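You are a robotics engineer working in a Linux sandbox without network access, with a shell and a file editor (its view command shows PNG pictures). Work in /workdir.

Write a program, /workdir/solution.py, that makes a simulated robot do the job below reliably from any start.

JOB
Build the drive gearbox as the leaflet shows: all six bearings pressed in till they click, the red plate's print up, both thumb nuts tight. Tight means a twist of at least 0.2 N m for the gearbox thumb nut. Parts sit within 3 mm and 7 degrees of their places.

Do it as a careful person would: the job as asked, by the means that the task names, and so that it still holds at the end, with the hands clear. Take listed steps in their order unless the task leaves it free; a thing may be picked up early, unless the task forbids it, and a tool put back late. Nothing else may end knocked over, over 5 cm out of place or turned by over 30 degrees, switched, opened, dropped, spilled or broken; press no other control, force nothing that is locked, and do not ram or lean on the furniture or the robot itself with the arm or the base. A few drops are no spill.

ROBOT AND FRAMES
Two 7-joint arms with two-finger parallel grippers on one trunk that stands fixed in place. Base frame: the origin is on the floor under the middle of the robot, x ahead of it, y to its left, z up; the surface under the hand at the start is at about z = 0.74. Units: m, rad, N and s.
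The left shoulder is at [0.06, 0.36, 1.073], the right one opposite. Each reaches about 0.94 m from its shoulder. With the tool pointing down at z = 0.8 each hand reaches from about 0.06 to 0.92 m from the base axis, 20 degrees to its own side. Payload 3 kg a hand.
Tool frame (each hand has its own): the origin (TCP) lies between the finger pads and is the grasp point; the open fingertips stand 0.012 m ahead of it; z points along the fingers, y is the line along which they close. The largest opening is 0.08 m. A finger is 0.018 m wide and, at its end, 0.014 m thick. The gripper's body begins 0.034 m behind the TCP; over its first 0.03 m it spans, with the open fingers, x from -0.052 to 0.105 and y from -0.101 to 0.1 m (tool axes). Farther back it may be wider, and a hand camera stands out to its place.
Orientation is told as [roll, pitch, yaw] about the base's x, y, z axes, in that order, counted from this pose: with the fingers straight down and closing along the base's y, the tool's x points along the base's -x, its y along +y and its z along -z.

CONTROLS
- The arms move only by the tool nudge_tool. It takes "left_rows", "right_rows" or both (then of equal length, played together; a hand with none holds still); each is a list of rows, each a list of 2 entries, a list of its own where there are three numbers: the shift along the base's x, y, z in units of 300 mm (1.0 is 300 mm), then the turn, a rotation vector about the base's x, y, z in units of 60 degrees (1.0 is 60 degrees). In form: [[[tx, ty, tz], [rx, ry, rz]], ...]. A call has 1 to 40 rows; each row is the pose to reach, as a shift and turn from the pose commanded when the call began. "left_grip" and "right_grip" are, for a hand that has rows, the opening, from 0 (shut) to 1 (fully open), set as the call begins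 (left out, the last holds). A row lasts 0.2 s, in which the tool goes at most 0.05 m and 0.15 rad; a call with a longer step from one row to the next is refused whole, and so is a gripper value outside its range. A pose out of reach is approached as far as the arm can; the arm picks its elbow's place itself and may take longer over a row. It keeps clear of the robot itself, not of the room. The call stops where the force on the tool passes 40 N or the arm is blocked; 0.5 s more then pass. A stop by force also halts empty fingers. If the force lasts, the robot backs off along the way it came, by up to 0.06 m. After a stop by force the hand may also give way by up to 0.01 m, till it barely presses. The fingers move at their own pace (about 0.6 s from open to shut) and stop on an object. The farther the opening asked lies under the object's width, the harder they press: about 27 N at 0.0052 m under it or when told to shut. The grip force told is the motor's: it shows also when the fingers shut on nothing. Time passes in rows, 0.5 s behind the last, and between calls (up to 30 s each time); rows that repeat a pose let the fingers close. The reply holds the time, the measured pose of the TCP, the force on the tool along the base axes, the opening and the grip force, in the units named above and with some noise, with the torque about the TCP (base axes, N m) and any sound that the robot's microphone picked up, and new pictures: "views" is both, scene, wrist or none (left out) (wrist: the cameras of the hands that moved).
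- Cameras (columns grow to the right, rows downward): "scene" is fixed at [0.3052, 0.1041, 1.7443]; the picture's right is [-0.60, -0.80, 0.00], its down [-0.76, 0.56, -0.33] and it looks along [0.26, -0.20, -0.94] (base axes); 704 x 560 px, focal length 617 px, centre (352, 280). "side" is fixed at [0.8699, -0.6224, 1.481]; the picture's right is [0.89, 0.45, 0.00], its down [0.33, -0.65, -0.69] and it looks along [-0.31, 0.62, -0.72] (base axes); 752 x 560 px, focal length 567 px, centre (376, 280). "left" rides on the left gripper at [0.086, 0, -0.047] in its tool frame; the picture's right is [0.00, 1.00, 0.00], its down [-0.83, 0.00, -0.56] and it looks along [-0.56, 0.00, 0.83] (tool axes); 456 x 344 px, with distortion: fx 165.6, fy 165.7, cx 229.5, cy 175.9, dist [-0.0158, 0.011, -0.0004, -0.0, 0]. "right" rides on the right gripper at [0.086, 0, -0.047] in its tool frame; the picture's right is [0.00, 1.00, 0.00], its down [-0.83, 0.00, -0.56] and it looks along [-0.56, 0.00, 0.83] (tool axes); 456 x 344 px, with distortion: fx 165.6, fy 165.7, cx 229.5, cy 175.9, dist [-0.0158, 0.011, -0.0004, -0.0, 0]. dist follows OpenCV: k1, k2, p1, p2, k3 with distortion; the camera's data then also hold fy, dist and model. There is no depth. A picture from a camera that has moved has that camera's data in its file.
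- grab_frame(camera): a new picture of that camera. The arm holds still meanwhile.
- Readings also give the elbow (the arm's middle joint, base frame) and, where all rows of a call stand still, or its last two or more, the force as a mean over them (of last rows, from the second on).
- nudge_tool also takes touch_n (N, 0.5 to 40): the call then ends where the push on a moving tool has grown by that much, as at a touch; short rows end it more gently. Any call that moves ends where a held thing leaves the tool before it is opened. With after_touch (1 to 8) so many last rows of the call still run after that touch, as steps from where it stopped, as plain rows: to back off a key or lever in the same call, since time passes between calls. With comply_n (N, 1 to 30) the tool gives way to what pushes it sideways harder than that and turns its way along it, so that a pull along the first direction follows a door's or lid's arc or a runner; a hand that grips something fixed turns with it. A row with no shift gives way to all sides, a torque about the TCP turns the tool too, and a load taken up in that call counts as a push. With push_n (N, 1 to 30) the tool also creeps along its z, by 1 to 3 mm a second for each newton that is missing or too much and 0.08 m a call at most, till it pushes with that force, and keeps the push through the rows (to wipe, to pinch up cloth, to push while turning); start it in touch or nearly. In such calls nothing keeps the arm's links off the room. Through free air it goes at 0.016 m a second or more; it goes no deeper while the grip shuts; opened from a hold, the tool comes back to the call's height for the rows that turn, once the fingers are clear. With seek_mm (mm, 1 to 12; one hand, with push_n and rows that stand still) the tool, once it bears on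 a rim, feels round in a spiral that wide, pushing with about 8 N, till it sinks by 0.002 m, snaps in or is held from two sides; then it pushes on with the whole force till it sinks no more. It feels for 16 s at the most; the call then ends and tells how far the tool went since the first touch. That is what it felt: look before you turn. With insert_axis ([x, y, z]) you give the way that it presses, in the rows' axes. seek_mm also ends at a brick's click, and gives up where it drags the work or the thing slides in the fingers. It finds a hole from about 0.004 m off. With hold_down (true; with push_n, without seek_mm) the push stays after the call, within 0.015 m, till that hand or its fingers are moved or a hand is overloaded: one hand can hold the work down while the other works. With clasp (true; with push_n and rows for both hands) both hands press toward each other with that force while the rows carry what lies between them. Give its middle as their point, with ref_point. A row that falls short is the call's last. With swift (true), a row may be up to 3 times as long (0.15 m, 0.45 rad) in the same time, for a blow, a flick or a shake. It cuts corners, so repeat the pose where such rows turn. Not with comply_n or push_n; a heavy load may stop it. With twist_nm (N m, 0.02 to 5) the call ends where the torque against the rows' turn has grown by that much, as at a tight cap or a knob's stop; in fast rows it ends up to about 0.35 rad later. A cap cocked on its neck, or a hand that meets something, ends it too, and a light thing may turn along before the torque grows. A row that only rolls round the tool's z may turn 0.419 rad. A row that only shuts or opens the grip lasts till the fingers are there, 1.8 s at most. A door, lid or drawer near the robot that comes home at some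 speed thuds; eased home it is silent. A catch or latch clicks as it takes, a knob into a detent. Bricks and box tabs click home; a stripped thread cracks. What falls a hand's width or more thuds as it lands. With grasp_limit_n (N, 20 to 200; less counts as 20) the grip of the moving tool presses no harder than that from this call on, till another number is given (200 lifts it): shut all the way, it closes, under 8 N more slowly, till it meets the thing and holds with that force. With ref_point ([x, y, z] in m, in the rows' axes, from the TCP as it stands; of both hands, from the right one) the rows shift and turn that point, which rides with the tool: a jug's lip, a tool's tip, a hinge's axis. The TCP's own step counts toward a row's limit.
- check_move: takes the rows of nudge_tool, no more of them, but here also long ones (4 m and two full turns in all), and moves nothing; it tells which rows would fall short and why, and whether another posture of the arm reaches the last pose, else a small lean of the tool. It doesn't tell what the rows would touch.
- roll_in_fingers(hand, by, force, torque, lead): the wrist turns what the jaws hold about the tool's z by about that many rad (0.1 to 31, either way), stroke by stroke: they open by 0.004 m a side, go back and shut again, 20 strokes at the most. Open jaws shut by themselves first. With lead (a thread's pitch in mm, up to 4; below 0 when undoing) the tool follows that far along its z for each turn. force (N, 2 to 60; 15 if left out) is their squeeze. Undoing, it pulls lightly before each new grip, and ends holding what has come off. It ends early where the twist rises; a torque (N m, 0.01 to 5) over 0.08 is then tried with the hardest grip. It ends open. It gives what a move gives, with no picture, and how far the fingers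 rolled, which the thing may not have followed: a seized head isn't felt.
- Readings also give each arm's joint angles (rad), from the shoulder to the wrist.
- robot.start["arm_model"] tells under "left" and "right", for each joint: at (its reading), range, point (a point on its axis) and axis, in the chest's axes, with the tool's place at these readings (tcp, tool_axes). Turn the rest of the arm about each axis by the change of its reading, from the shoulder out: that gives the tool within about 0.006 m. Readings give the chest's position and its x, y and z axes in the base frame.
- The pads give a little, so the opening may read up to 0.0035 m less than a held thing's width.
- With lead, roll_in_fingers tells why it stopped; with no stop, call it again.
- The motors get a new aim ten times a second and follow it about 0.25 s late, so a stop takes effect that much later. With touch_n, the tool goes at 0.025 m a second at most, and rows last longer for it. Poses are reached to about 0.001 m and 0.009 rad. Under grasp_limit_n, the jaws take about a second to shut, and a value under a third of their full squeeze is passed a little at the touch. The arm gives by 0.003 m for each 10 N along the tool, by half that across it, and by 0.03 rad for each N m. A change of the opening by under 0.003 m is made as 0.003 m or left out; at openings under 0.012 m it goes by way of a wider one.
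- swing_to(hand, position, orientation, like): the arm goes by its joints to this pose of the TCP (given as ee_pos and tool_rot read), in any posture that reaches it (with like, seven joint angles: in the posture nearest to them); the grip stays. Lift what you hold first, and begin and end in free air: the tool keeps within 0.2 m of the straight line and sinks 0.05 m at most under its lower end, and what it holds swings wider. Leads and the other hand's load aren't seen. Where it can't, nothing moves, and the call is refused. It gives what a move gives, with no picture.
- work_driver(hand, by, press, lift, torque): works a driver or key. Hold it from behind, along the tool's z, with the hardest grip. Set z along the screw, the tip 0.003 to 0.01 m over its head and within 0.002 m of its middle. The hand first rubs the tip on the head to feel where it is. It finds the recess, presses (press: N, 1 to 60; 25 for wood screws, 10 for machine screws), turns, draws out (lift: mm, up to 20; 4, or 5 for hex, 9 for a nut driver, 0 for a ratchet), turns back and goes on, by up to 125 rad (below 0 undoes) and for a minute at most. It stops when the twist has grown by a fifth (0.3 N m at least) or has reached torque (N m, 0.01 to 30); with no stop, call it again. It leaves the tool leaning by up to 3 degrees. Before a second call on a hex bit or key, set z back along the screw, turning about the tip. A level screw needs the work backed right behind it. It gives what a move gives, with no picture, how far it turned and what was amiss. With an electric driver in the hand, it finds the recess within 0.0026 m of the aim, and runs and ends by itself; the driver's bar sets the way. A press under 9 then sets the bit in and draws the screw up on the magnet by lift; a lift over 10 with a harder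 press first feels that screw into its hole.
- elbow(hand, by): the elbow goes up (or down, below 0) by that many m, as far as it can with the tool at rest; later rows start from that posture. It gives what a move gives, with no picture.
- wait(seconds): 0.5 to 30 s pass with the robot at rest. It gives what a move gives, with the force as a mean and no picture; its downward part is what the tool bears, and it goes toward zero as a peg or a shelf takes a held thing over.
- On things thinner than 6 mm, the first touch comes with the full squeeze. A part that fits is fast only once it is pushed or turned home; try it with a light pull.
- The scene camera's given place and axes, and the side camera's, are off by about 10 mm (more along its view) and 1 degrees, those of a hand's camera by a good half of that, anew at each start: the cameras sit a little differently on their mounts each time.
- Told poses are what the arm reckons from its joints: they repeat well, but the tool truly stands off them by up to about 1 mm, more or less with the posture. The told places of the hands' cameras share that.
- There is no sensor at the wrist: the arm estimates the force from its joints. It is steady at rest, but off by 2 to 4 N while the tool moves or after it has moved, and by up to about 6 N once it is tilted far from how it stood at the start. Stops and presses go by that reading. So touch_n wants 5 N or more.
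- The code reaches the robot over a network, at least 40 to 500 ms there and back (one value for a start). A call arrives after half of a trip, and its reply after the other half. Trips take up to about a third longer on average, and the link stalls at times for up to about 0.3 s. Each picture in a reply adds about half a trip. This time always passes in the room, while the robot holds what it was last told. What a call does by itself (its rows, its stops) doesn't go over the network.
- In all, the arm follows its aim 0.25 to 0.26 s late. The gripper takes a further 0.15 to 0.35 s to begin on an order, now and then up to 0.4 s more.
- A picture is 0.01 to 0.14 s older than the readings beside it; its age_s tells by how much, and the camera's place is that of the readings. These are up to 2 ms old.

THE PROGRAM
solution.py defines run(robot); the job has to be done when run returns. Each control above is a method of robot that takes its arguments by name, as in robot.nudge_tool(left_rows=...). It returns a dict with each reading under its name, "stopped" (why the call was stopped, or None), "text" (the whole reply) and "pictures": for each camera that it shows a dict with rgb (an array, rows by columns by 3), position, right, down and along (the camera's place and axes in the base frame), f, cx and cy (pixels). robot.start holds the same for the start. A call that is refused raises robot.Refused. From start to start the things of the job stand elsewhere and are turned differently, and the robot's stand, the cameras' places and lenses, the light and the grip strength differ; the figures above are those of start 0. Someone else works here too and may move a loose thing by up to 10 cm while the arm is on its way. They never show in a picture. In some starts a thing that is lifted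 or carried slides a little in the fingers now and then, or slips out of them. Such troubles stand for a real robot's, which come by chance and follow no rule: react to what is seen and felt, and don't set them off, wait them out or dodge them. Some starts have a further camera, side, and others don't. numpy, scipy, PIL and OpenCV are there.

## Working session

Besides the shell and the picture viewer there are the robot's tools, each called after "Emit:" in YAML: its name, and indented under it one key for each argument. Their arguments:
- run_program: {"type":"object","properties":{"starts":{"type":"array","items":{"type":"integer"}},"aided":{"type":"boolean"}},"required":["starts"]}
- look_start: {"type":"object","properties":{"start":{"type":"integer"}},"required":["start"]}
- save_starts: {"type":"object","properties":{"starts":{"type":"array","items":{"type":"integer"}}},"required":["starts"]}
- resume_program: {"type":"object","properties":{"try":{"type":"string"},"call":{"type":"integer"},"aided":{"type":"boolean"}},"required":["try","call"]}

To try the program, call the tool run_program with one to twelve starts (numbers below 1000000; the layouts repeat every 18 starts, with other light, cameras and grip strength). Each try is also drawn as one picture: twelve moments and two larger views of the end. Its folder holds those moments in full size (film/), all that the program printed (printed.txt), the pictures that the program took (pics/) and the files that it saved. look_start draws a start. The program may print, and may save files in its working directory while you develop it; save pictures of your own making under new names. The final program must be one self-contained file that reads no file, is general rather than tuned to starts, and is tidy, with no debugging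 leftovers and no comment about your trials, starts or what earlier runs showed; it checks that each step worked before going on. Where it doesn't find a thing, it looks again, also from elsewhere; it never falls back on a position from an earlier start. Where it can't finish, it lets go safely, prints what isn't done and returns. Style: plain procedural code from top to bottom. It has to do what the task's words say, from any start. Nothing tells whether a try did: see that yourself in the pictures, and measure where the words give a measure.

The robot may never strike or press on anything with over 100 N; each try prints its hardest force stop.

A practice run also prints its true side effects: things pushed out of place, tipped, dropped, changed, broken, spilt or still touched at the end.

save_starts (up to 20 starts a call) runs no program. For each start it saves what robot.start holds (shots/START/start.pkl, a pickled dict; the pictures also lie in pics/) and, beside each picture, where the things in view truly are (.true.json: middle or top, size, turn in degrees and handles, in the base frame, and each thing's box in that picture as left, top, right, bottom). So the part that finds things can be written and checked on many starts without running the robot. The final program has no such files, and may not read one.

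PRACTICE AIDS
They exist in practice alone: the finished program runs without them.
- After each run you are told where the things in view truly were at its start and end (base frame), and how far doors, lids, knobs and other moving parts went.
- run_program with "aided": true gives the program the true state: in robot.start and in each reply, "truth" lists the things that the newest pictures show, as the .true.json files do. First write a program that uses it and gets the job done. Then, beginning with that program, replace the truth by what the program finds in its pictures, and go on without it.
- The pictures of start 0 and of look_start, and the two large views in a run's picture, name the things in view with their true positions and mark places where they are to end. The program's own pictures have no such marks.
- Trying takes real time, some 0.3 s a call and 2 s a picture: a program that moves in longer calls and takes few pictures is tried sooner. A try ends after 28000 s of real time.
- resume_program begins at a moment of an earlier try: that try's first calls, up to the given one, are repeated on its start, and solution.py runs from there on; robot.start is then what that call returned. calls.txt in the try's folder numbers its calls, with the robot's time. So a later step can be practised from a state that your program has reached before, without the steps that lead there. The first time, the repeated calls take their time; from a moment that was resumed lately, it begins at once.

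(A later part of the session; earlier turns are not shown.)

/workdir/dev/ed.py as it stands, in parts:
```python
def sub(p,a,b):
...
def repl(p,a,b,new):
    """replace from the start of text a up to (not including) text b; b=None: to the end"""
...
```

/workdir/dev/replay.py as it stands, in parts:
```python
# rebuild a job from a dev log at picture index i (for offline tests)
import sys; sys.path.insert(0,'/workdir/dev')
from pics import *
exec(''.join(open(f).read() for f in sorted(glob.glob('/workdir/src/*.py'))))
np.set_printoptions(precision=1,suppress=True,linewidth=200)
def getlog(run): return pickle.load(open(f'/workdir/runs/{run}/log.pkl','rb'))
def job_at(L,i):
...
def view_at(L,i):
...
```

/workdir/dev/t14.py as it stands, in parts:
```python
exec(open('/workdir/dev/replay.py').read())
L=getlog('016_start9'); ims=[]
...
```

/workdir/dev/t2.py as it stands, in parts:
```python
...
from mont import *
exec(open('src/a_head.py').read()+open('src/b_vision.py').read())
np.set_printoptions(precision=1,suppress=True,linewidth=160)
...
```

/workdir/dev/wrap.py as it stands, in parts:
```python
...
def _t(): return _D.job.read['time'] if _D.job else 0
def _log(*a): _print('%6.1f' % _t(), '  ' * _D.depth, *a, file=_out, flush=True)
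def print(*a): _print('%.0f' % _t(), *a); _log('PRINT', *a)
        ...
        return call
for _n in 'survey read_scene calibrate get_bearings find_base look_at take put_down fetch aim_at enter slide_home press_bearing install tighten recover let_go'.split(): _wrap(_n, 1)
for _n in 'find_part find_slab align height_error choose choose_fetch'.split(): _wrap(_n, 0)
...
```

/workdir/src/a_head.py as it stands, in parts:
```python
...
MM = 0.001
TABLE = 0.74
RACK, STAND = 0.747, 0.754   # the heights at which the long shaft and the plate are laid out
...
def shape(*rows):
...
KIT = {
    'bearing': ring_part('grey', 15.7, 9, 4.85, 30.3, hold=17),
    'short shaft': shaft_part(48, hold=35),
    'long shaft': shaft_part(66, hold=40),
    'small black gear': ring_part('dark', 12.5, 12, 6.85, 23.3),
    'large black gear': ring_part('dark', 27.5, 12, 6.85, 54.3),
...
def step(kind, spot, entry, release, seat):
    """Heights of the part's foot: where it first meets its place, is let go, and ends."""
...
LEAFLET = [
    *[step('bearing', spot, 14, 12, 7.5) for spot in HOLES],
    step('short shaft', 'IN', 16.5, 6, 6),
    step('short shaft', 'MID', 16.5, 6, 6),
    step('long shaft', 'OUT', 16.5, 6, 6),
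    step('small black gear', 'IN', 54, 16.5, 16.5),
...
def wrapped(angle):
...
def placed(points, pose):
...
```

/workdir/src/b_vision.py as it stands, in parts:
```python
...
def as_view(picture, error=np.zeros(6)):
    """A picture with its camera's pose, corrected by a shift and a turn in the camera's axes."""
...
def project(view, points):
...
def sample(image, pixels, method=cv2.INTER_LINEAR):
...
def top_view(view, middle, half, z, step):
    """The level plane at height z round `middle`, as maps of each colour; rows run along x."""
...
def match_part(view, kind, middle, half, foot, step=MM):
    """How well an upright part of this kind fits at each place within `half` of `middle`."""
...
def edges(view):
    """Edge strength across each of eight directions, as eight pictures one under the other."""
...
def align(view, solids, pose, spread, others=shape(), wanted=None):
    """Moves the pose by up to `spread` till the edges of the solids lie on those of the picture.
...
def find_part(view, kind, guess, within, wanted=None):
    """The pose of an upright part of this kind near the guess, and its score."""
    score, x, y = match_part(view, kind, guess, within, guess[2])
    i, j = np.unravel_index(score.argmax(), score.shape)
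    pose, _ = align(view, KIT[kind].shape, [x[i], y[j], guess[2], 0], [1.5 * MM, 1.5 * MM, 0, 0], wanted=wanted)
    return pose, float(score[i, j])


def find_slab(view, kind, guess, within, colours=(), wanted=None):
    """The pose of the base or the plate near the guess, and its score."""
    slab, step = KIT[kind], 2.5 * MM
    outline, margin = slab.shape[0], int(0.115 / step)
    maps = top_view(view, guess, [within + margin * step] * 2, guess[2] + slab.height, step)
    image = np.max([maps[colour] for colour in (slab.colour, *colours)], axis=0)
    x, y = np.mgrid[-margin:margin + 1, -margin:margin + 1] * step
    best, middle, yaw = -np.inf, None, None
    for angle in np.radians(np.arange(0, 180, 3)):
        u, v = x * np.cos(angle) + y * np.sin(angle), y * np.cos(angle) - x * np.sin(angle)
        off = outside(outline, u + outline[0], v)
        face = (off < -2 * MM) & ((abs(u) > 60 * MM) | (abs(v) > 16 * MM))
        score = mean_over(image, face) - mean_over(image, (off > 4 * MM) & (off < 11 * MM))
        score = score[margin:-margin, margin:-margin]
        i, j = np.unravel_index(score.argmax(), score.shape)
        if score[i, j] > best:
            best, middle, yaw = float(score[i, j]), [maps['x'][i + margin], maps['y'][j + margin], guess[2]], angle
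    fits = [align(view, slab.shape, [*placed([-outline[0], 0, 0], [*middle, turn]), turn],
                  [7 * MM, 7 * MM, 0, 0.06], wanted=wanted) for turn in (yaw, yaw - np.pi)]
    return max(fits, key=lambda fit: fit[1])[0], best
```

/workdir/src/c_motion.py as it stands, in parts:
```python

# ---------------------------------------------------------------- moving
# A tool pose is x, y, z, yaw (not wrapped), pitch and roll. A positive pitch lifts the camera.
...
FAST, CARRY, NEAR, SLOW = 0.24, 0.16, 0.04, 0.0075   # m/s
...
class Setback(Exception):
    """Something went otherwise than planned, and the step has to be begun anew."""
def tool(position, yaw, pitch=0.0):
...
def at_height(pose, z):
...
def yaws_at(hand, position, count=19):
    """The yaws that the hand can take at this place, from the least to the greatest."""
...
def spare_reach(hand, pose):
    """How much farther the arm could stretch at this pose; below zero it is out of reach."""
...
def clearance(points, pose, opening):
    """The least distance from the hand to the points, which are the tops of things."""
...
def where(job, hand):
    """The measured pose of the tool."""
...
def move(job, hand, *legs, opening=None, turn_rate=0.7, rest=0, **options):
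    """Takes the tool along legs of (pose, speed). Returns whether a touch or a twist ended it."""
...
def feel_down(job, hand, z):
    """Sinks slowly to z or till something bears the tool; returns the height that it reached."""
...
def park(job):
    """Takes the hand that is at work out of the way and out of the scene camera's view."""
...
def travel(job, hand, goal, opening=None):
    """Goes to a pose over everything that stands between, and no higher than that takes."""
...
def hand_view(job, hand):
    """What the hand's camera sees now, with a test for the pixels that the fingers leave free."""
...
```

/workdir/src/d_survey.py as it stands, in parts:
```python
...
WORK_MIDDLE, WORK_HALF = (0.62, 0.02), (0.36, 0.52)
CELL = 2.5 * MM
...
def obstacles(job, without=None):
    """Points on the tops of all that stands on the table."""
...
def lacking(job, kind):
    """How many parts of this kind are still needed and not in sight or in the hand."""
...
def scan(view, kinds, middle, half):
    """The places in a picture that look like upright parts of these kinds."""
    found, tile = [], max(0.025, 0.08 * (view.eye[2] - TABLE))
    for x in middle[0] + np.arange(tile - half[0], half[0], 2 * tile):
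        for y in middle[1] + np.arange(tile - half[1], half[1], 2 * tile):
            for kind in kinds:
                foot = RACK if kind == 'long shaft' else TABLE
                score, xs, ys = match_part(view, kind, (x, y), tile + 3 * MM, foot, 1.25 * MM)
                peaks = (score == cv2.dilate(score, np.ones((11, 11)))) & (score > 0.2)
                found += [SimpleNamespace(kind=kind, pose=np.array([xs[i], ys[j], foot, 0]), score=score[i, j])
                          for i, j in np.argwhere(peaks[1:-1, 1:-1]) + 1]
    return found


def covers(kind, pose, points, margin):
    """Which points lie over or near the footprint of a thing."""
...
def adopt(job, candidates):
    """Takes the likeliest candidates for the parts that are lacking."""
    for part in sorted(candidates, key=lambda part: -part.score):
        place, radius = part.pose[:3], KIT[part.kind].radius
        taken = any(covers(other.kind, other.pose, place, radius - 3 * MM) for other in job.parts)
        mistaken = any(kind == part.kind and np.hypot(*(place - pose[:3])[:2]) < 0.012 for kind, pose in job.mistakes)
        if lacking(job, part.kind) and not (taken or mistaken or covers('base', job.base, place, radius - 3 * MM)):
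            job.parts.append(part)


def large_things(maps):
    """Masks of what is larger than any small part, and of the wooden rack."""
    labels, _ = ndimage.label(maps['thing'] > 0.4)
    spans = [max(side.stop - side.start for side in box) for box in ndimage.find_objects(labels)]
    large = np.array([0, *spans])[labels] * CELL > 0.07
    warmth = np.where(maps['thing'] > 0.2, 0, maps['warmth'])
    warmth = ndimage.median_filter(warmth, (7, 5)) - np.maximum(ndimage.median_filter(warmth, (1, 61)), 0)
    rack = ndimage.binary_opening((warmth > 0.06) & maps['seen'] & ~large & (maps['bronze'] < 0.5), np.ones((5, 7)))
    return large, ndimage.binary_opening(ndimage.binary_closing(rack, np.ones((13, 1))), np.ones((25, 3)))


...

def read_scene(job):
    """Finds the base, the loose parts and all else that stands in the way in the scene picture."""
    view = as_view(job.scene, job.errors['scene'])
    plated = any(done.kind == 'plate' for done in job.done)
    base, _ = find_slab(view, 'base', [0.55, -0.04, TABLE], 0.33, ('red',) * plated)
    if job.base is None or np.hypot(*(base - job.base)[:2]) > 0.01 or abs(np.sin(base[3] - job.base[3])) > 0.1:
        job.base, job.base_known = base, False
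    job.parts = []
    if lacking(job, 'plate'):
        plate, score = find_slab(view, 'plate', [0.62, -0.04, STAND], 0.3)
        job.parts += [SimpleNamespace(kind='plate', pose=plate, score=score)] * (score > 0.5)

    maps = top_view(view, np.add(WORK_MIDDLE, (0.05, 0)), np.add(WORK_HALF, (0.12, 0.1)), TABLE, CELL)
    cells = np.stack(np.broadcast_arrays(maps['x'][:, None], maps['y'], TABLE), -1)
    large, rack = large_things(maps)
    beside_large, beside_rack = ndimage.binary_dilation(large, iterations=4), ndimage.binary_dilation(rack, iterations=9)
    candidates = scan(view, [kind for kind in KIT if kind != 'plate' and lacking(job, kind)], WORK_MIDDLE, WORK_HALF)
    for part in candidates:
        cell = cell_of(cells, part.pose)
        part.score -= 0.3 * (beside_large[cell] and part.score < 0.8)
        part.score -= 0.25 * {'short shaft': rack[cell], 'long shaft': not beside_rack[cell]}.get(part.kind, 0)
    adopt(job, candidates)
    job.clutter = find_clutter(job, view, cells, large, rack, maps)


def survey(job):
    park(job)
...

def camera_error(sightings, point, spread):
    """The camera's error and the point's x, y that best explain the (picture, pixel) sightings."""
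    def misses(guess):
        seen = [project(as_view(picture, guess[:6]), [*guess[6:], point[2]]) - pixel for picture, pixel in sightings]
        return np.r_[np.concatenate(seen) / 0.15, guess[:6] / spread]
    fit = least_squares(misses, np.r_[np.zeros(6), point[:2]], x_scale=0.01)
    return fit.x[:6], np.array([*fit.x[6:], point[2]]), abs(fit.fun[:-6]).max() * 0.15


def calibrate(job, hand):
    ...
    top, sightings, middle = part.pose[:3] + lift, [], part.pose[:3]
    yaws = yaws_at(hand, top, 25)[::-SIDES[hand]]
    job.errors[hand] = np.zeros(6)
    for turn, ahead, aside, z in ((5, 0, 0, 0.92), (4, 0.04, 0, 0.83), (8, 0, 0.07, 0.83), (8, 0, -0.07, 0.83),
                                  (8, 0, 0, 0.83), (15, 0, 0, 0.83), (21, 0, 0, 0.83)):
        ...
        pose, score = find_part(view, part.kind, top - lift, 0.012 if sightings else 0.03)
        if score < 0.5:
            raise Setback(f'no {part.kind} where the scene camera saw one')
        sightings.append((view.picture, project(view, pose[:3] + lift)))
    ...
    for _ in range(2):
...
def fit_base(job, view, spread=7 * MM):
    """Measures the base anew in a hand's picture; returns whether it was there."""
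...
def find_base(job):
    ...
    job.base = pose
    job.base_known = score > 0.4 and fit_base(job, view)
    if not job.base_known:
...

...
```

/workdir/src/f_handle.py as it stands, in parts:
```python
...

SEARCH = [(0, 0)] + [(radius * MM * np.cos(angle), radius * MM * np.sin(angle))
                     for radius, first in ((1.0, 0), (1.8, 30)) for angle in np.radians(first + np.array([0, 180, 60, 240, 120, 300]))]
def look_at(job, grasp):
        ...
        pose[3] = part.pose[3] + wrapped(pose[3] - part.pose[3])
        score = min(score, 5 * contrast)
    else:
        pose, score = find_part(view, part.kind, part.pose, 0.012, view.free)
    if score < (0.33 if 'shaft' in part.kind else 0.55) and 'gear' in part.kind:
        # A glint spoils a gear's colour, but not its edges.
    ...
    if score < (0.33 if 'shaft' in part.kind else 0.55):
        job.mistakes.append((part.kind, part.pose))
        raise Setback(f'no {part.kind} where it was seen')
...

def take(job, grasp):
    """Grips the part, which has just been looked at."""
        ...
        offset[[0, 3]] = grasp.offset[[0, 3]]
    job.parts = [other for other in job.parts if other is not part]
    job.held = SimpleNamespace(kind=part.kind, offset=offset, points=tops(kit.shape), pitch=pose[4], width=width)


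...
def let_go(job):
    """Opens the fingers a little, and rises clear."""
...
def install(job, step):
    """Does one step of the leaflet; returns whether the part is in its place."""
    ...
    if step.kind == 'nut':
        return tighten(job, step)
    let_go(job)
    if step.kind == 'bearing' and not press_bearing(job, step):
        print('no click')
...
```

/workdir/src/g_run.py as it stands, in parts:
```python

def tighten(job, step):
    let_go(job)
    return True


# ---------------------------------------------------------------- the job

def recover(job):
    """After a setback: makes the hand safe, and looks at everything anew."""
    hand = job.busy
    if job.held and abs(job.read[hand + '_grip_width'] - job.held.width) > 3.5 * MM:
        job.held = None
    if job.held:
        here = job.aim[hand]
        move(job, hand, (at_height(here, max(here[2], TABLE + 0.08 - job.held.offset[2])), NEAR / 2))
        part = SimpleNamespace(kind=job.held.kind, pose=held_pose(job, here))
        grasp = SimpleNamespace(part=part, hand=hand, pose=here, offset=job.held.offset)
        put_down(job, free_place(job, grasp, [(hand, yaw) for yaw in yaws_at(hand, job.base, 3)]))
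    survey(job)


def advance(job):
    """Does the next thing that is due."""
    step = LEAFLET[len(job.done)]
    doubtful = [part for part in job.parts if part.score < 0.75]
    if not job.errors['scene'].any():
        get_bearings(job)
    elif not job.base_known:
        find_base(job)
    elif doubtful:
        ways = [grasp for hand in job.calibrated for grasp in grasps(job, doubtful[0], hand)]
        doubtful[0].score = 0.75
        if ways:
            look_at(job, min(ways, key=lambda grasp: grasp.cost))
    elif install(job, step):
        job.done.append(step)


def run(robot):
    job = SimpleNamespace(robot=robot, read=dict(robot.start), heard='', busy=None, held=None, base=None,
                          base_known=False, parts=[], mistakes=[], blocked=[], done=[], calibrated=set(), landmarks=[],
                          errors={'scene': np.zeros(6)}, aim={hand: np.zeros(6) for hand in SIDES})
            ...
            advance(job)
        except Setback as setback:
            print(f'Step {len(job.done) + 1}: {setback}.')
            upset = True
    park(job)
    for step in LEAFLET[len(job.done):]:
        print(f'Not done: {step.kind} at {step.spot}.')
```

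View /workdir/v/a.png

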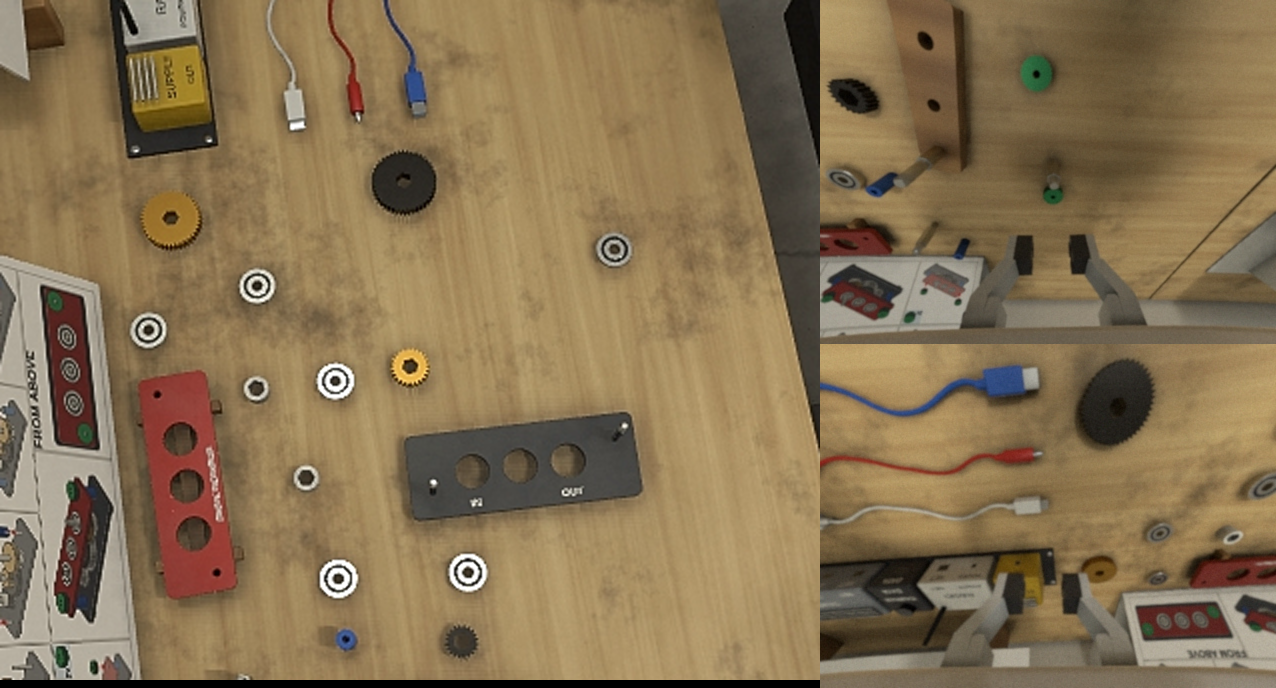

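```bash
cd /workdir; cat > dev/t15.py <<'E'
exec(open('/workdir/dev/replay.py').read())
import time
def edge_fit(v,kind,guess):
    pose,c=align(v,KIT[kind].shape,guess,[12*MM,12*MM,0,0],wanted=v.free)
    return pose,c
for run in sorted(os.listdir('/workdir/runs')):
    if run[:3] not in('015','016','017','018'): continue
    L=getlog(run); n=0
    for i,l in enumerate(L):
        if l['tag']!='look_at' or not l['truth']: continue
        near=[p for p in l['parts'] if np.hypot(*(p[1][:2]-l['tool'][:2]))<0.02 and 'shaft' in p[0]]
        if not near: continue
        n+=1
        if n>8: break
        tr=[t for t in l['truth'] if 'shaft' in t['name'] and np.hypot(*(np.array(t['centre'][:2])-l['tool'][:2]))<0.02]
        v=view_at(L,i); s=''
        for kind,foot in(('short shaft',TABLE),('long shaft',RACK)):
            g=np.r_[near[0][1][:2],foot,0]
            p,sc=find_part(v,kind,g,0.012,v.free); _,c=align(v,KIT[kind].shape,p,[.5*MM,.5*MM,0,0],wanted=v.free)
            q,c2=edge_fit(v,kind,g)
            d=lambda p: np.hypot(*(p[:2]-tr[0]['centre'][:2]))*1e3 if tr else -1
            s+=' | %s sc %.2f c %.2f d%.1f  edge c %.2f d%.1f'%(kind[:5],sc,c,d(p),c2,d(q))
        print(run[:3],run[9:],i,near[0][0][:5],'true',tr[0]['name'][:5] if tr else 'none ',s)
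E
sed -i 's/^import sys;/import sys,os;/' dev/replay.py; python dev/t15.py
```

```text
015 0 16 short true short  | short sc 0.75 c 0.26 d1.3  edge c 0.26 d1.3 | long  sc 0.04 c 0.16 d5.4  edge c 0.16 d5.5
015 0 17 long  true long   | short sc 0.25 c 0.04 d5.0  edge c 0.07 d5.9 | long  sc 0.71 c 0.16 d1.2  edge c 0.16 d1.2
015 0 23 short true short  | short sc 0.73 c 0.23 d2.2  edge c 0.23 d2.2 | long  sc 0.39 c 0.08 d5.7  edge c 0.13 d4.9
015 0 24 long  true long   | short sc 0.26 c 0.06 d3.7  edge c 0.06 d5.5 | long  sc 0.72 c 0.14 d1.2  edge c 0.14 d1.3
015 0 31 short true short  | short sc 0.68 c 0.28 d0.7  edge c 0.28 d0.7 | long  sc 0.17 c 0.14 d0.9  edge c 0.17 d4.2
015 0 34 short true short  | short sc 0.80 c 0.13 d0.6  edge c 0.13 d0.7 | long  sc 0.24 c 0.06 d4.8  edge c 0.06 d4.8
015 0 37 long  true long   | short sc 0.23 c 0.05 d4.6  edge c 0.07 d5.3 | long  sc 0.74 c 0.15 d1.4  edge c 0.15 d1.4
015 4 16 short true short  | short sc 0.60 c 0.27 d1.9  edge c 0.27 d1.8 | long  sc 0.13 c 0.15 d4.3  edge c 0.15 d4.2
015 4 17 short true short  | short sc 0.66 c 0.20 d0.4  edge c 0.20 d0.4 | long  sc 0.13 c 0.04 d1.5  edge c 0.06 d5.6
015 4 18 long  true long   | short sc 0.27 c 0.08 d6.6  edge c 0.08 d6.5 | long  sc 0.74 c 0.16 d1.6  edge c 0.16 d1.6
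015 4 28 short true short  | short sc 0.72 c 0.18 d1.0  edge c 0.18 d1.0 | long  sc 0.21 c 0.10 d3.4  edge c 0.11 d3.5
015 4 31 short true short  | short sc 0.58 c 0.19 d0.3  edge c 0.19 d0.3 | long  sc 0.10 c 0.07 d2.3  edge c 0.10 d5.2
015 4 34 long  true long   | short sc 0.22 c 0.10 d5.0  edge c 0.10 d5.0 | long  sc 0.69 c 0.14 d0.2  edge c 0.14 d0.3
015 5 16 short true short  | short sc 0.71 c 0.16 d1.3  edge c 0.16 d1.4 | long  sc 0.17 c 0.08 d5.2  edge c 0.08 d5.3
015 5 17 short true short  | short sc 0.61 c 0.22 d1.3  edge c 0.22 d1.2 | long  sc 0.15 c 0.11 d2.2  edge c 0.12 d5.2
015 5 18 long  true long   | short sc 0.31 c 0.08 d4.8  edge c 0.10 d4.3 | long  sc 0.70 c 0.19 d1.4  edge c 0.19 d1.4
015 5 28 short true short  | short sc 0.64 c 0.17 d1.3  edge c 0.17 d1.4 | long  sc 0.16 c 0.08 d4.3  edge c 0.11 d3.3
015 5 31 short true short  | short sc 0.58 c 0.22 d1.5  edge c 0.22 d1.5 | long  sc 0.12 c 0.11 d3.5  edge c 0.11 d3.3
015 5 34 long  true long   | short sc 0.37 c 0.06 d2.4  edge c 0.09 d5.2 | long  sc 0.79 c 0.17 d1.5  edge c 0.17 d1.5
018 0 16 short true short  | short sc 0.75 c 0.25 d1.4  edge c 0.25 d1.4 | long  sc 0.03 c 0.16 d5.6  edge c 0.16 d5.6
018 0 17 long  true long   | short sc 0.29 c 0.07 d4.9  edge c 0.07 d4.7 | long  sc 0.69 c 0.15 d0.8  edge c 0.15 d0.8
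018 13 16 short true short  | short sc 0.67 c 0.14 d1.6  edge c 0.14 d1.6 | long  sc 0.18 c 0.06 d0.8  edge c 0.06 d4.1
018 13 17 short true short  | short sc 0.72 c 0.13 d0.9  edge c 0.13 d1.0 | long  sc 0.36 c 0.04 d14.6  edge c 0.05 d4.7
018 13 18 long  true long   | short sc 0.17 c 0.06 d6.7  edge c 0.06 d6.7 | long  sc 0.70 c 0.13 d2.4  edge c 0.13 d2.5
018 6 16 long  true short  | short sc 0.46 c 0.16 d2.3  edge c 0.16 d2.3 | long  sc 0.11 c 0.11 d3.7  edge c 0.10 d3.5
018 6 18 long  true none   | short sc 0.25 c 0.05 d-1.0  edge c 0.02 d-1.0 | long  sc 0.27 c 0.01 d-1.0  edge c 0.01 d-1.0
018 6 20 long  true none   | short sc 0.08 c 0.09 d-1.0  edge c 0.09 d-1.0 | long  sc 0.31 c 0.03 d-1.0  edge c 0.03 d-1.0
018 6 22 long  true none   | short sc 0.00 c 0.02 d-1.0  edge c 0.03 d-1.0 | long  sc 0.03 c 0.04 d-1.0  edge c 0.03 d-1.0
018 6 24 long  true none   | short sc 0.27 c 0.00 d-1.0  edge c 0.11 d-1.0 | long  sc 0.33 c 0.04 d-1.0  edge c 0.04 d-1.0
018 6 27 long  true none   | short sc 0.28 c 0.11 d-1.0  edge c 0.11 d-1.0 | long  sc 0.33 c 0.03 d-1.0  edge c 0.03 d-1.0
018 9 16 short true short  | short sc 0.69 c 0.20 d1.8  edge c 0.20 d1.8 | long  sc 0.13 c 0.11 d5.5  edge c 0.11 d5.6
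018 9 17 long  true long   | short sc 0.25 c 0.07 d5.5  edge c 0.10 d3.4 | long  sc 0.59 c 0.15 d0.4  edge c 0.15 d0.4
```

```bash
cd /workdir
cat dev/ed.py; python - <<'E'
exec(open('/workdir/dev/ed.py').read())
B,C,D,E_,F,G=['/workdir/src/'+n for n in ('b_vision.py','c_motion.py','d_survey.py','e_plan.py','f_handle.py','g_run.py')]
sub(B,'''    """The pose of an upright part of this kind near the guess, and its score."""
    score, x, y = match_part(view, kind, guess, within, guess[2])
    i, j = np.unravel_index(score.argmax(), score.shape)
    pose, _ = align(view, KIT[kind].shape, [x[i], y[j], guess[2], 0], [1.5 * MM, 1.5 * MM, 0, 0], wanted=wanted)
    return pose, float(score[i, j])
''','''    """The pose of an upright part of this kind near the guess, and its score by colour and edges."""
    score, x, y = match_part(view, kind, guess, within, guess[2])
    i, j = np.unravel_index(score.argmax(), score.shape)
    # A glint spoils a gear's colour, but not its edges.
    glint = 'gear' in kind and score[i, j] < 0.55
    start, spread = (guess[:2], 6 * MM) if glint else ((x[i], y[j]), 1.5 * MM)
    pose, contrast = align(view, KIT[kind].shape, [*start, guess[2], 0], [spread, spread, 0, 0], wanted=wanted)
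    return pose, 9 * contrast if glint else float(score[i, j]) + 2 * contrast
''')
sub(D,'''    for part in sorted(candidates, key=lambda part: -part.score):
        place, radius = part.pose[:3], KIT[part.kind].radius
        taken = any(covers(other.kind, other.pose, place, radius - 3 * MM) for other in job.parts)
        mistaken = any(kind == part.kind and np.hypot(*(place - pose[:3])[:2]) < 0.012 for kind, pose in job.mistakes)
        if lacking(job, part.kind) and not (taken or mistaken or covers('base', job.base, place, radius - 3 * MM)):
            job.parts.append(part)
''','''    for part in candidates:
        part.score += sum(weight for kind, pose, weight in job.verdicts
                          if kind == part.kind and np.hypot(*(part.pose - pose)[:2]) < 0.012)
    for part in sorted(candidates, key=lambda part: -part.score):
        place, margin = part.pose[:3], KIT[part.kind].radius - 3 * MM
        taken = any(covers(other.kind, other.pose, place, margin) for other in job.parts)
        if lacking(job, part.kind) > 0 and part.score > 0.25 and not (taken or covers('base', job.base, place, margin)):
            job.parts.append(part)
''')
sub(D,'''    plated = any(done.kind == 'plate' for done in job.done)
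    base, _ = find_slab(view, 'base', [0.55, -0.04, TABLE], 0.33, ('red',) * plated)
''','''    base, _ = find_gearbox(job, view, (0.55, -0.04), 0.33)
''')
sub(D,'''def read_scene(job):''','''def find_gearbox(job, view, guess, within, wanted=None):
    """The pose of the base near the guess, going by the plate once that covers it; and its score."""
    plate = next((done for done in job.done if done.kind == 'plate'), None)
    if plate:
        pose, score = find_slab(view, 'plate', [*guess[:2], TABLE + plate.seat], within, wanted=wanted)
    else:
        pose, score = find_slab(view, 'base', [*guess[:2], TABLE], within, ('bronze',) * bool(job.done), wanted)
    if job.done and np.cos(pose[3] - job.base[3]) < 0:
        pose[:3] = placed([2 * KIT['base'].shape[0, 0], 0, 0], pose)
        pose[3] += np.pi
    return at_height(pose, TABLE), score


def read_scene(job):''')
sub(D,'''    plated = any(done.kind == 'plate' for done in job.done)
    pose, score = find_slab(view, 'base', [*job.base[:2], TABLE], 0.03, ('red',) * plated, view.free)
    if job.done:
        pose[3] = job.base[3] + wrapped(2 * (pose[3] - job.base[3])) / 2
    job.base = pose
''','''    job.base, score = find_gearbox(job, view, job.base, 0.03, view.free)
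''')
sub(D,'''        if score < 0.5:
            raise Setback(f'no {part.kind} where''','''        if score < 0.62:
            raise Setback(f'no {part.kind} where''')
sub(D,"job.mistakes.append((part.kind, part.pose))","job.verdicts.append((part.kind, part.pose, -0.2))")
sub(D,'''def camera_error(''','''def search(job, kind):
    """Looks over the table with the hands' cameras till a part of this kind is found."""
    places = np.mgrid[0.38:0.9:0.24, -0.36:0.5:0.24].reshape(2, -1).T
    for x, y in sorted(places, key=lambda place: np.hypot(*(place - job.last_held[:2]))):
        hand = max(job.calibrated, key=lambda hand: spare_reach(hand, tool([x, y, 0.93], 0)) + 0.1 * (hand == job.busy))
        travel(job, hand, tool([min(x - 0.03, 0.74), y, 0.93], 0))
        move(job, hand)
        adopt(job, [part for part in scan(hand_view(job, hand), [kind], (x, y), (0.14, 0.14)) if part.score > 0.4])
        if any(part.kind == kind for part in job.parts):
            return
    raise Setback(f'no {kind} is to be seen')


def camera_error(''')
repl(F,'''    else:
        pose, score = find_part(view, part.kind, part.pose, 0.012, view.free)''','''def take(''','''        kind = 'plate'
    else:
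        guesses = {part.kind: part.pose}
        if 'shaft' in part.kind:   # from afar the two kinds look alike
            guesses = {'short shaft': at_height(part.pose, TABLE), 'long shaft': at_height(part.pose, RACK), **guesses}
        pose, score, kind = max((find_part(view, kind, guess, 0.012, view.free) + (kind,) for kind, guess in guesses.items()),
                                key=lambda found: found[1])
    if score > 0.62:
        job.verdicts.append((kind, pose, 0.3))
    if score <= 0.62 or kind != part.kind:
        job.verdicts = [verdict for verdict in job.verdicts if verdict[2] < 0 or verdict[0] != part.kind
                        or np.hypot(*(verdict[1] - part.pose)[:2]) > 0.012] + [(part.kind, part.pose, -0.35)]
        raise Setback(f'no {part.kind} where it was seen')
    change = pose - part.pose
    part.pose, part.score = pose, 1.0
    return np.hypot(*change[:2]) < 6 * MM and abs(change[3]) < 0.1


''')
sub(F,"score = min(score, 5 * contrast)","score = min(score + 0.1, 6 * contrast)")
sub(F,'''    job.parts = [other for other in job.parts if other is not part]
''','''    job.parts = [other for other in job.parts if other is not part]
    job.last_held = part.pose
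''')
repl(G,'def tighten(','# -----------','''def tighten(job, step):
    """Turns the nut down its stud stroke by stroke, and on till the fingers slip round it."""
    hand, width = job.busy, KIT['nut'].width
    axis, points = at_height(job.aim[hand], TABLE + step.seat + 19 * MM), obstacles(job)
    yaws = yaws_at(hand, axis, 49)
    nearest = abs(yaws - axis[3]).argmin()
    runs, _ = ndimage.label([k == nearest or clearance(points, tool(axis, yaw), width + 8 * MM) > MM
                             for k, yaw in enumerate(yaws)])
    least, greatest = yaws[runs == runs[nearest]][[0, -1]]
    job.held, idle, loaded = None, [], []

    def turn(by, speed):
        pose = job.aim[hand] - [0, 0, 2 * MM * (job.turned < 2 * np.pi), 0, 0, 0]
        move(job, hand, (pose, NEAR / 2), (pose - [0, 0, 0, by, 0, 0], NEAR), turn_rate=speed)
        if abs(job.read[hand + '_grip_width'] - width) > 3 * MM:
            raise Setback('the nut is not between the fingers')
        job.turned += by
        return job.read[hand + '_wrist_torque'][2]

    def regrip(yaw):
        move(job, hand, (where(job, hand), NEAR), opening=width + 8 * MM, rest=2)
        idle.append(job.read[hand + '_wrist_torque'][2])
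        move(job, hand, (tool(axis, job.aim[hand][3]), NEAR), (tool(axis, yaw), NEAR), turn_rate=2.0)
        move(job, hand, opening=0)

    while job.turned < FREE_TURNS - 0.01:
        idle.append(turn(np.clip(job.aim[hand][3] - least, 0, FREE_TURNS - job.turned), 2.0))
        regrip(greatest)
    for stroke in range(24):
        loaded += [turn(min(0.45, (greatest - least) / 2), 0.5) for _ in range(2)]
        if stroke > 6 and np.mean(loaded[-8:]) - np.mean(idle) > 0.11:
            break
        regrip(max(greatest - np.pi / 2 * (stroke % 2 == 0), min(least + 0.9, greatest)))
    else:
        raise Setback(f'the nut at {step.spot} does not get tight')
    move(job, hand, (where(job, hand), NEAR), opening=width + 8 * MM, rest=2)
    move(job, hand, (at_height(job.aim[hand], axis[2] + 12 * MM), NEAR))


''')
sub(F,'''        return tighten(job, step)
    let_go(job)
''','''        job.turned = 0.0
        tighten(job, step)
    else:
        let_go(job)
''')
sub(F,"SEARCH = ","FREE_TURNS = 5.6 * 2 * np.pi   # how far a nut runs before it comes near the plate\nSEARCH = ")
sub(G,"mistakes=[]","verdicts=[], last_held=np.zeros(4)")
sub(G,'''    elif install(job, step):''','''    elif not any(part.kind == step.kind for part in job.parts):
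        search(job, step.kind)
    elif install(job, step):''')
sub(G,'''        except Setback as setback:
            print(f'Step {len(job.done) + 1}: {setback}.')
            upset = True
    park(job)
''','''        except (Setback, robot.Refused) as setback:
            print(f'Step {len(job.done) + 1}: {setback}.')
            upset = True
    for _ in range(3):
        try:
            if job.held:
                recover(job)
            park(job)
        except (Setback, robot.Refused) as setback:
            print(f'While clearing the hands: {setback}.')
''')
E
sed -i 's/mistakes=\[\]/verdicts=[],last_held=np.zeros(4)/' dev/replay.py
grep -n "def tighten" src/*; sed -n 1,50p src/f_handle.py; cat build.sh
```

```text
def sub(p,a,b):
    p='/workdir/'+p; s=open(p).read(); assert s.count(a)==1,(p,a,s.count(a)); open(p,'w').write(s.replace(a,b))
def repl(p,a,b,new):
    """replace from the start of text a up to (not including) text b; b=None: to the end"""
    p='/workdir/'+p; s=open(p).read(); assert s.count(a)==1,(p,a,s.count(a)); i=s.index(a); j=s.index(b,i+1) if b else len(s); open(p,'w').write(s[:i]+new+s[j:])
src/g_run.py:3:def tighten(job, step):


# ---------------------------------------------------------------- handling the parts

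SEARCH = [(0, 0)] + [(radius * MM * np.cos(angle), radius * MM * np.sin(angle))
                     for radius, first in ((1.0, 0), (1.8, 30)) for angle in np.radians(first + np.array([0, 180, 60, 240, 120, 300]))]


def look_at(job, grasp):
    """Measures a loose part from above, with the hand ready to take it."""
    part, hand = grasp.part, grasp.hand
    kit = KIT[part.kind]
    travel(job, hand, at_height(grasp.pose, max(0.83, part.pose[2] + kit.height + 0.047)), kit.width + 10 * MM)
    move(job, hand)
    view = hand_view(job, hand)
    if part.kind == 'plate':
        pose, score = find_slab(view, 'plate', part.pose, 0.02, wanted=view.free)
        pose, contrast = align(view, kit.shape, pose, [6 * MM, 6 * MM, 8 * MM, 0.01], wanted=view.free)
        pose[3] = part.pose[3] + wrapped(pose[3] - part.pose[3])
        score = min(score, 5 * contrast)
    else:
        pose, score = find_part(view, part.kind, part.pose, 0.012, view.free)
    if score < (0.33 if 'shaft' in part.kind else 0.55) and 'gear' in part.kind:
        # A glint spoils a gear's colour, but not its edges.
        pose, contrast = align(view, kit.shape, part.pose, [6 * MM, 6 * MM, 0, 0], wanted=view.free)
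        score = 8 * contrast
    if score < (0.33 if 'shaft' in part.kind else 0.55):
        job.mistakes.append((part.kind, part.pose))
        raise Setback(f'no {part.kind} where it was seen')
    change = pose - part.pose
    part.pose, part.score = pose, 1.0
    return np.hypot(*change[:2]) < 6 * MM and abs(change[3]) < 0.1


def take(job, grasp):
    """Grips the part, which has just been looked at."""
    part, hand = grasp.part, grasp.hand
    kit = KIT[part.kind]
    pose = tool_for(grasp.offset, part.pose, grasp.pose[4])
    over = part.pose[2] + kit.height + TIPS + 8 * MM
    move(job, hand, (at_height(pose, job.aim[hand][2] - 5 * MM), CARRY), (at_height(pose, over), CARRY / 2))
    settle(job, hand, at_height(pose, pose[2] + 3 * MM), MM, NEAR / 2)
    move(job, hand, (at_height(job.aim[hand], job.aim[hand][2] + pose[2] - where(job, hand)[2]), SLOW))
    width = set_fingers(job, hand, 0)
    if abs(width - kit.width) > 3 * MM:
        set_fingers(job, hand, kit.width + 10 * MM)
        raise Setback(f'the {part.kind} is not between the fingers')
    here = where(job, hand)
    offset = np.r_[(part.pose[:3] - here[:3]) @ about_z(here[3]), part.pose[3] - here[3]]
    offset[1] = grasp.offset[1]
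#!/bin/sh
# build.sh            -> final program;  build.sh dev [extra.py] -> with logging
cd /workdir; cat src/*.py > solution.py
if [ "$1" = dev ]; then shift; cat "$@" dev/wrap.py >> solution.py; fi
python -m pyflakes solution.py 2>/dev/null | head; python -c "import ast;ast.parse(open('solution.py').read())"; wc -l solution.pyTraceback (most recent call last):
  File "<stdin>", line 3, in <module>
  File "<string>", line 2, in sub
FileNotFoundError: [Errno 2] No such file or directory: '/workdir//workdir/src/b_vision.py'
```

```bash
cd /workdir; cat > dev/ed.py <<'E'
B,C,D,E_,F,G,A=['/workdir/src/'+n for n in ('b_vision.py','c_motion.py','d_survey.py','e_plan.py','f_handle.py','g_run.py','a_head.py')]
def _p(p): return p if p[0]=='/' else '/workdir/'+p
def sub(p,a,b):
    p=_p(p); s=open(p).read()
    if s.count(a)!=1: print('!! SUB FAILED',p,s.count(a),a[:80]); return
    open(p,'w').write(s.replace(a,b))
def repl(p,a,b,new):
    """replace from the start of text a up to (not including) text b; b=None: to the end"""
    p=_p(p); s=open(p).read()
    if s.count(a)!=1 or (b and b not in s[s.index(a)+1:]): print('!! REPL FAILED',p,s.count(a),a[:80]); return
    i=s.index(a); j=s.index(b,i+1) if b else len(s); open(p,'w').write(s[:i]+new+s[j:])
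E
python - <<'E'
exec(open('/workdir/dev/ed.py').read())
repl(B,'''    """The pose of an upright part of this kind near the guess, and its score."""''','def find_slab','''    """The pose of an upright part of this kind near the guess, and its score by colour and edges."""
    score, x, y = match_part(view, kind, guess, within, guess[2])
    i, j = np.unravel_index(score.argmax(), score.shape)
    # A glint spoils a gear's colour, but not its edges.
    glint = 'gear' in kind and score[i, j] < 0.55
    start, spread = (guess[:2], 6 * MM) if glint else ((x[i], y[j]), 1.5 * MM)
    pose, contrast = align(view, KIT[kind].shape, [*start, guess[2], 0], [spread, spread, 0, 0], wanted=wanted)
    return pose, 9 * contrast if glint else float(score[i, j]) + 2 * contrast


''')
repl(D,'''    for part in sorted(candidates, key=lambda part: -part.score):''','def large_things','''    for part in candidates:
        part.score += sum(weight for kind, pose, weight in job.verdicts
                          if kind == part.kind and np.hypot(*(part.pose - pose)[:2]) < 0.012)
    for part in sorted(candidates, key=lambda part: -part.score):
        place, margin = part.pose[:3], KIT[part.kind].radius - 3 * MM
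        taken = any(covers(other.kind, other.pose, place, margin) for other in job.parts)
        if lacking(job, part.kind) > 0 and part.score > 0.25 and not (taken or covers('base', job.base, place, margin)):
            job.parts.append(part)


''')
sub(D,'''    plated = any(done.kind == 'plate' for done in job.done)
    base, _ = find_slab(view, 'base', [0.55, -0.04, TABLE], 0.33, ('red',) * plated)
''','''    base, _ = find_gearbox(job, view, (0.55, -0.04), 0.33)
''')
sub(D,'''def read_scene(job):''','''def find_gearbox(job, view, guess, within, wanted=None):
    """The pose of the base near the guess, going by the plate once that covers it; and its score."""
    plate = next((done for done in job.done if done.kind == 'plate'), None)
    if plate:
        pose, score = find_slab(view, 'plate', [*guess[:2], TABLE + plate.seat], within, wanted=wanted)
    else:
        pose, score = find_slab(view, 'base', [*guess[:2], TABLE], within, ('bronze',) * bool(job.done), wanted)
    if job.done and np.cos(pose[3] - job.base[3]) < 0:
        pose[:3] = placed([2 * KIT['base'].shape[0, 0], 0, 0], pose)
        pose[3] += np.pi
    return at_height(pose, TABLE), score


def read_scene(job):''')
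repl(D,'''    plated = any(done.kind == 'plate' for done in job.done)''','    job.base_known = score','''    job.base, score = find_gearbox(job, view, job.base, 0.03, view.free)
''')
sub(D,'''        if score < 0.5:
            raise Setback(f'no {part.kind} where''','''        if score < 0.62:
            raise Setback(f'no {part.kind} where''')
sub(D,"job.mistakes.append((part.kind, part.pose))","job.verdicts.append((part.kind, part.pose, -0.2))")
sub(D,'''def camera_error(''','''def search(job, kind):
    """Looks over the table with the hands' cameras till a part of this kind is found."""
    places = np.mgrid[0.38:0.9:0.24, -0.36:0.5:0.24].reshape(2, -1).T
    for x, y in sorted(places, key=lambda place: np.hypot(*(place - job.last_held[:2]))):
        hand = max(job.calibrated, key=lambda hand: spare_reach(hand, tool([x, y, 0.93], 0)) + 0.1 * (hand == job.busy))
        travel(job, hand, tool([min(x - 0.03, 0.74), y, 0.93], 0))
        move(job, hand)
        adopt(job, [part for part in scan(hand_view(job, hand), [kind], (x, y), (0.14, 0.14)) if part.score > 0.4])
        if any(part.kind == kind for part in job.parts):
            return
    raise Setback(f'no {kind} is to be seen')


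def camera_error(''')
repl(F,'''        score = min(score, 5 * contrast)''','''def take(''','''        score, kind = min(score + 0.1, 6 * contrast), 'plate'
    else:
        guesses = {part.kind: part.pose}
        if 'shaft' in part.kind:   # from afar the two kinds look alike
            guesses = {'short shaft': at_height(part.pose, TABLE), 'long shaft': at_height(part.pose, RACK), **guesses}
        pose, score, kind = max((find_part(view, kind, guess, 0.012, view.free) + (kind,) for kind, guess in guesses.items()),
                                key=lambda found: found[1])
    job.verdicts = [verdict for verdict in job.verdicts if verdict[2] < 0 or np.hypot(*(verdict[1] - part.pose)[:2]) > 0.012]
    if score > 0.62:
        job.verdicts.append((kind, pose, 0.3))
    if score <= 0.62 or kind != part.kind:
        job.verdicts.append((part.kind, part.pose, -0.35))
        raise Setback(f'no {part.kind} where it was seen')
    change = pose - part.pose
    part.pose, part.score = pose, 1.0
    return np.hypot(*change[:2]) < 6 * MM and abs(change[3]) < 0.1


''')
sub(F,'''    job.parts = [other for other in job.parts if other is not part]
''','''    job.parts = [other for other in job.parts if other is not part]
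    job.last_held = part.pose
''')
repl(G,'def tighten(','# -----------','''def tighten(job, step):
    """Turns the nut down its stud stroke by stroke, and on till the fingers slip round it."""
    hand, width = job.busy, KIT['nut'].width
    axis, points = at_height(job.aim[hand], TABLE + step.seat + 19 * MM), obstacles(job)
    yaws = yaws_at(hand, axis, 49)
    nearest = abs(yaws - axis[3]).argmin()
    runs, _ = ndimage.label([k == nearest or clearance(points, tool(axis, yaw), width + 8 * MM) > MM
                             for k, yaw in enumerate(yaws)])
    least, greatest = yaws[runs == runs[nearest]][[0, -1]]
    job.held, idle, loaded = None, [], []

    def turn(by, speed):
        pose = job.aim[hand] - [0, 0, 2 * MM * (job.turned < 2 * np.pi), 0, 0, 0]
        move(job, hand, (pose, NEAR / 2), (pose - [0, 0, 0, by, 0, 0], NEAR), turn_rate=speed)
        if abs(job.read[hand + '_grip_width'] - width) > 3 * MM:
            raise Setback('the nut is not between the fingers')
        job.turned += by
        return job.read[hand + '_wrist_torque'][2]

    def regrip(yaw):
        move(job, hand, (where(job, hand), NEAR), opening=width + 8 * MM, rest=2)
        idle.append(job.read[hand + '_wrist_torque'][2])
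        move(job, hand, (tool(axis, job.aim[hand][3]), NEAR), (tool(axis, yaw), NEAR), turn_rate=2.0)
        move(job, hand, opening=0)

    while job.turned < FREE_TURNS - 0.01:
        idle.append(turn(np.clip(job.aim[hand][3] - least, 0, FREE_TURNS - job.turned), 2.0))
        regrip(greatest)
    for stroke in range(24):
        loaded += [turn(min(0.45, (greatest - least) / 2), 0.5) for _ in range(2)]
        if stroke > 6 and np.mean(loaded[-8:]) - np.mean(idle) > 0.11:
            break
        regrip(max(greatest - np.pi / 2 * (stroke % 2 == 0), min(least + 0.9, greatest)))
    else:
        raise Setback(f'the nut at {step.spot} does not get tight')
    move(job, hand, (where(job, hand), NEAR), opening=width + 8 * MM, rest=2)
    move(job, hand, (at_height(job.aim[hand], axis[2] + 12 * MM), NEAR))


''')
sub(F,'''        return tighten(job, step)
    let_go(job)
''','''        job.turned = 0.0
        tighten(job, step)
    else:
        let_go(job)
''')
sub(F,"SEARCH = ","FREE_TURNS = 5.6 * 2 * np.pi   # how far a nut runs before it comes near the plate\nSEARCH = ")
sub(G,"mistakes=[]","verdicts=[], last_held=np.zeros(4)")
sub(G,'''    elif install(job, step):''','''    elif not any(part.kind == step.kind for part in job.parts):
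        search(job, step.kind)
    elif install(job, step):''')
sub(G,'''        except Setback as setback:
            print(f'Step {len(job.done) + 1}: {setback}.')
            upset = True
    park(job)
''','''        except (Setback, robot.Refused) as setback:
            print(f'Step {len(job.done) + 1}: {setback}.')
            upset = True
    for _ in range(3):
        try:
            if job.held:
                recover(job)
            park(job)
        except (Setback, robot.Refused) as setback:
            print(f'While clearing the hands: {setback}.')
''')
E
cat > dev/x2.py <<'E'

_CAP = 2100
_tighten = tighten
def tighten(job, step):
    _tighten(job, step)
    if step.spot != 'OUT stud' or _t() > 1500: return
    hand = job.busy; xy = job.aim[hand][:2].copy(); width = KIT['nut'].width
    greatest = job.aim[hand][3] + 0.9; least = yaws_at(hand, job.aim[hand], 2)[0]
    def at(z, yaw): return tool([*xy, z], yaw)
    def regrip(z, yaw, opening=width + 8 * MM):
        move(job, hand, (where(job, hand), NEAR), opening=width + 8 * MM, rest=2)
        move(job, hand, (at(max(z, job.aim[hand][2]), job.aim[hand][3]), NEAR), (at(z, yaw), NEAR), turn_rate=2.0)
    def steps(tag, n, by, rate=0.5):
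        T, W = [], []
        for k in range(n):
            move(job, hand, (job.aim[hand] - [0, 0, 0, by, 0, 0], NEAR), turn_rate=rate); T.append(job.read[hand + '_wrist_torque'][2]); W.append(job.read[hand + '_grip_width'])
        _log('STEPS', tag, 'mean %.2f' % np.mean(T), [int(round(t * 100)) for t in T], [int(round(w * 1e4)) % 100 for w in W], 'z %.1f' % (where(job, hand)[2] * 1e3), 'Fz %.1f' % job.read[hand + '_contact_force'][2], 'g', job.read[hand + '_gripper_force'])
    Z = 0.8085
    regrip(Z, greatest); steps('open', 8, 0.2)
    regrip(Z, greatest); move(job, hand, opening=0); steps('fine', 36, 0.04)
    regrip(Z, greatest); move(job, hand, opening=0); steps('normal', 8, 0.2)
    regrip(0.806, greatest); move(job, hand, opening=0); steps('deep', 8, 0.2)
    regrip(0.822, greatest); move(job, hand, opening=0.014, rest=2); z = feel_down(job, hand, 0.81)
    move(job, hand, (at(where(job, hand)[2] - 0.009, greatest), SLOW), rest=2); steps('top', 8, 0.2)
    move(job, hand, (at(0.83, job.aim[hand][3]), NEAR))
E
sed -i "s/'survey read_scene/'search survey read_scene/" dev/wrap.py; ./build.sh dev dev/x2.py
python - <<'E'
exec(open('/workdir/dev/replay.py').read())
L=getlog('018_start9')
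for i in (30,31):
    j=job_at(L,i); j.done=[LEAFLET[k] for k in (12,13,14)]; j.base=L[29]['base']; v=view_at(L,i)
    p,s=find_gearbox(j,v,(0.55,-0.04) if i==30 else p,0.33 if i==30 else 0.03,getattr(v,'free',None)); print(p*1e3,s,[ (t['centre'],t['yaw']) for t in L[i]['truth'] if 'base' in t['name']])
    if i==31: j.base=p; print(fit_base(j,v),j.base*1e3)
L=getlog('018_start6'); j=job_at(L,17); j.done=[]; read_scene(j); print([(p.kind,(p.pose[:2]*1e3).round(),round(p.score,2)) for p in j.parts if 'shaft' in p.kind])
E
```

```text
1376 solution.py
[ 498.7 -237.   740.  -169. ] 0.788301944732666 [([0.5, -0.238, 0.771], -10.0)]
[ 499.4 -237.7  740.  -175.4] 0.7921937108039856 [([0.5, -0.238, 0.771], -10.0)]
True [ 499.4 -237.6  739.9 -175.4]
[('short shaft', array([618., 122.]), np.float64(0.94)), ('short shaft', array([748.,  65.]), np.float64(0.9)), ('long shaft', array([634., 236.]), np.float64(0.43))]
```

```bash
cd /workdir; sed -i 's/job.verdicts.append((kind, pose, 0.3))/job.verdicts.append((kind, pose, 1.0))/' src/f_handle.py; python - <<'E'
exec(open('/workdir/dev/replay.py').read())
L=getlog('018_start6'); j=job_at(L,17); v=as_view(j.scene,j.errors['scene'])
maps = top_view(v, np.add(WORK_MIDDLE, (0.05, 0)), np.add(WORK_HALF, (0.12, 0.1)), TABLE, CELL)
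large,rack=large_things(maps)
x,y=maps['x'],maps['y']; px=project(v,np.stack(np.broadcast_arrays(x[:,None],y[None,:],TABLE),-1))
im=sample(v.picture['rgb'],px)[...,::-1].copy()
w=cv2.cvtColor(np.clip(128+maps['warmth']*600,0,255).astype(np.uint8),8); w[rack]=(0,0,255); w[large]=(255,0,0)
out=np.hstack([im[60:260,200:400],w[60:260,200:400]])
cv2.imwrite('/workdir/v/a.png',cv2.resize(out,None,fx=3,fy=3,interpolation=cv2.INTER_CUBIC))
for k in ('short shaft','long shaft'):
    for c in scan(v,[k],(0.68,0.15),(0.12,0.15)): print(k,(c.pose[:2]*1e3).round(),round(c.score,2))
E
```

```text
short shaft [568.  14.] 0.41
short shaft [570.  66.] 0.41
short shaft [581.  63.] 0.42
short shaft [618. 121.] 0.95
short shaft [654.   1.] 0.42
short shaft [665.   6.] 0.41
short shaft [635. 239.] 0.86
long shaft [571.  14.] 0.44
long shaft [571.  66.] 0.39
long shaft [583.  63.] 0.44
long shaft [618. 121.] 0.92
long shaft [654.   4.] 0.4
long shaft [673.   1.] 0.43
long shaft [634. 235.] 0.68
```

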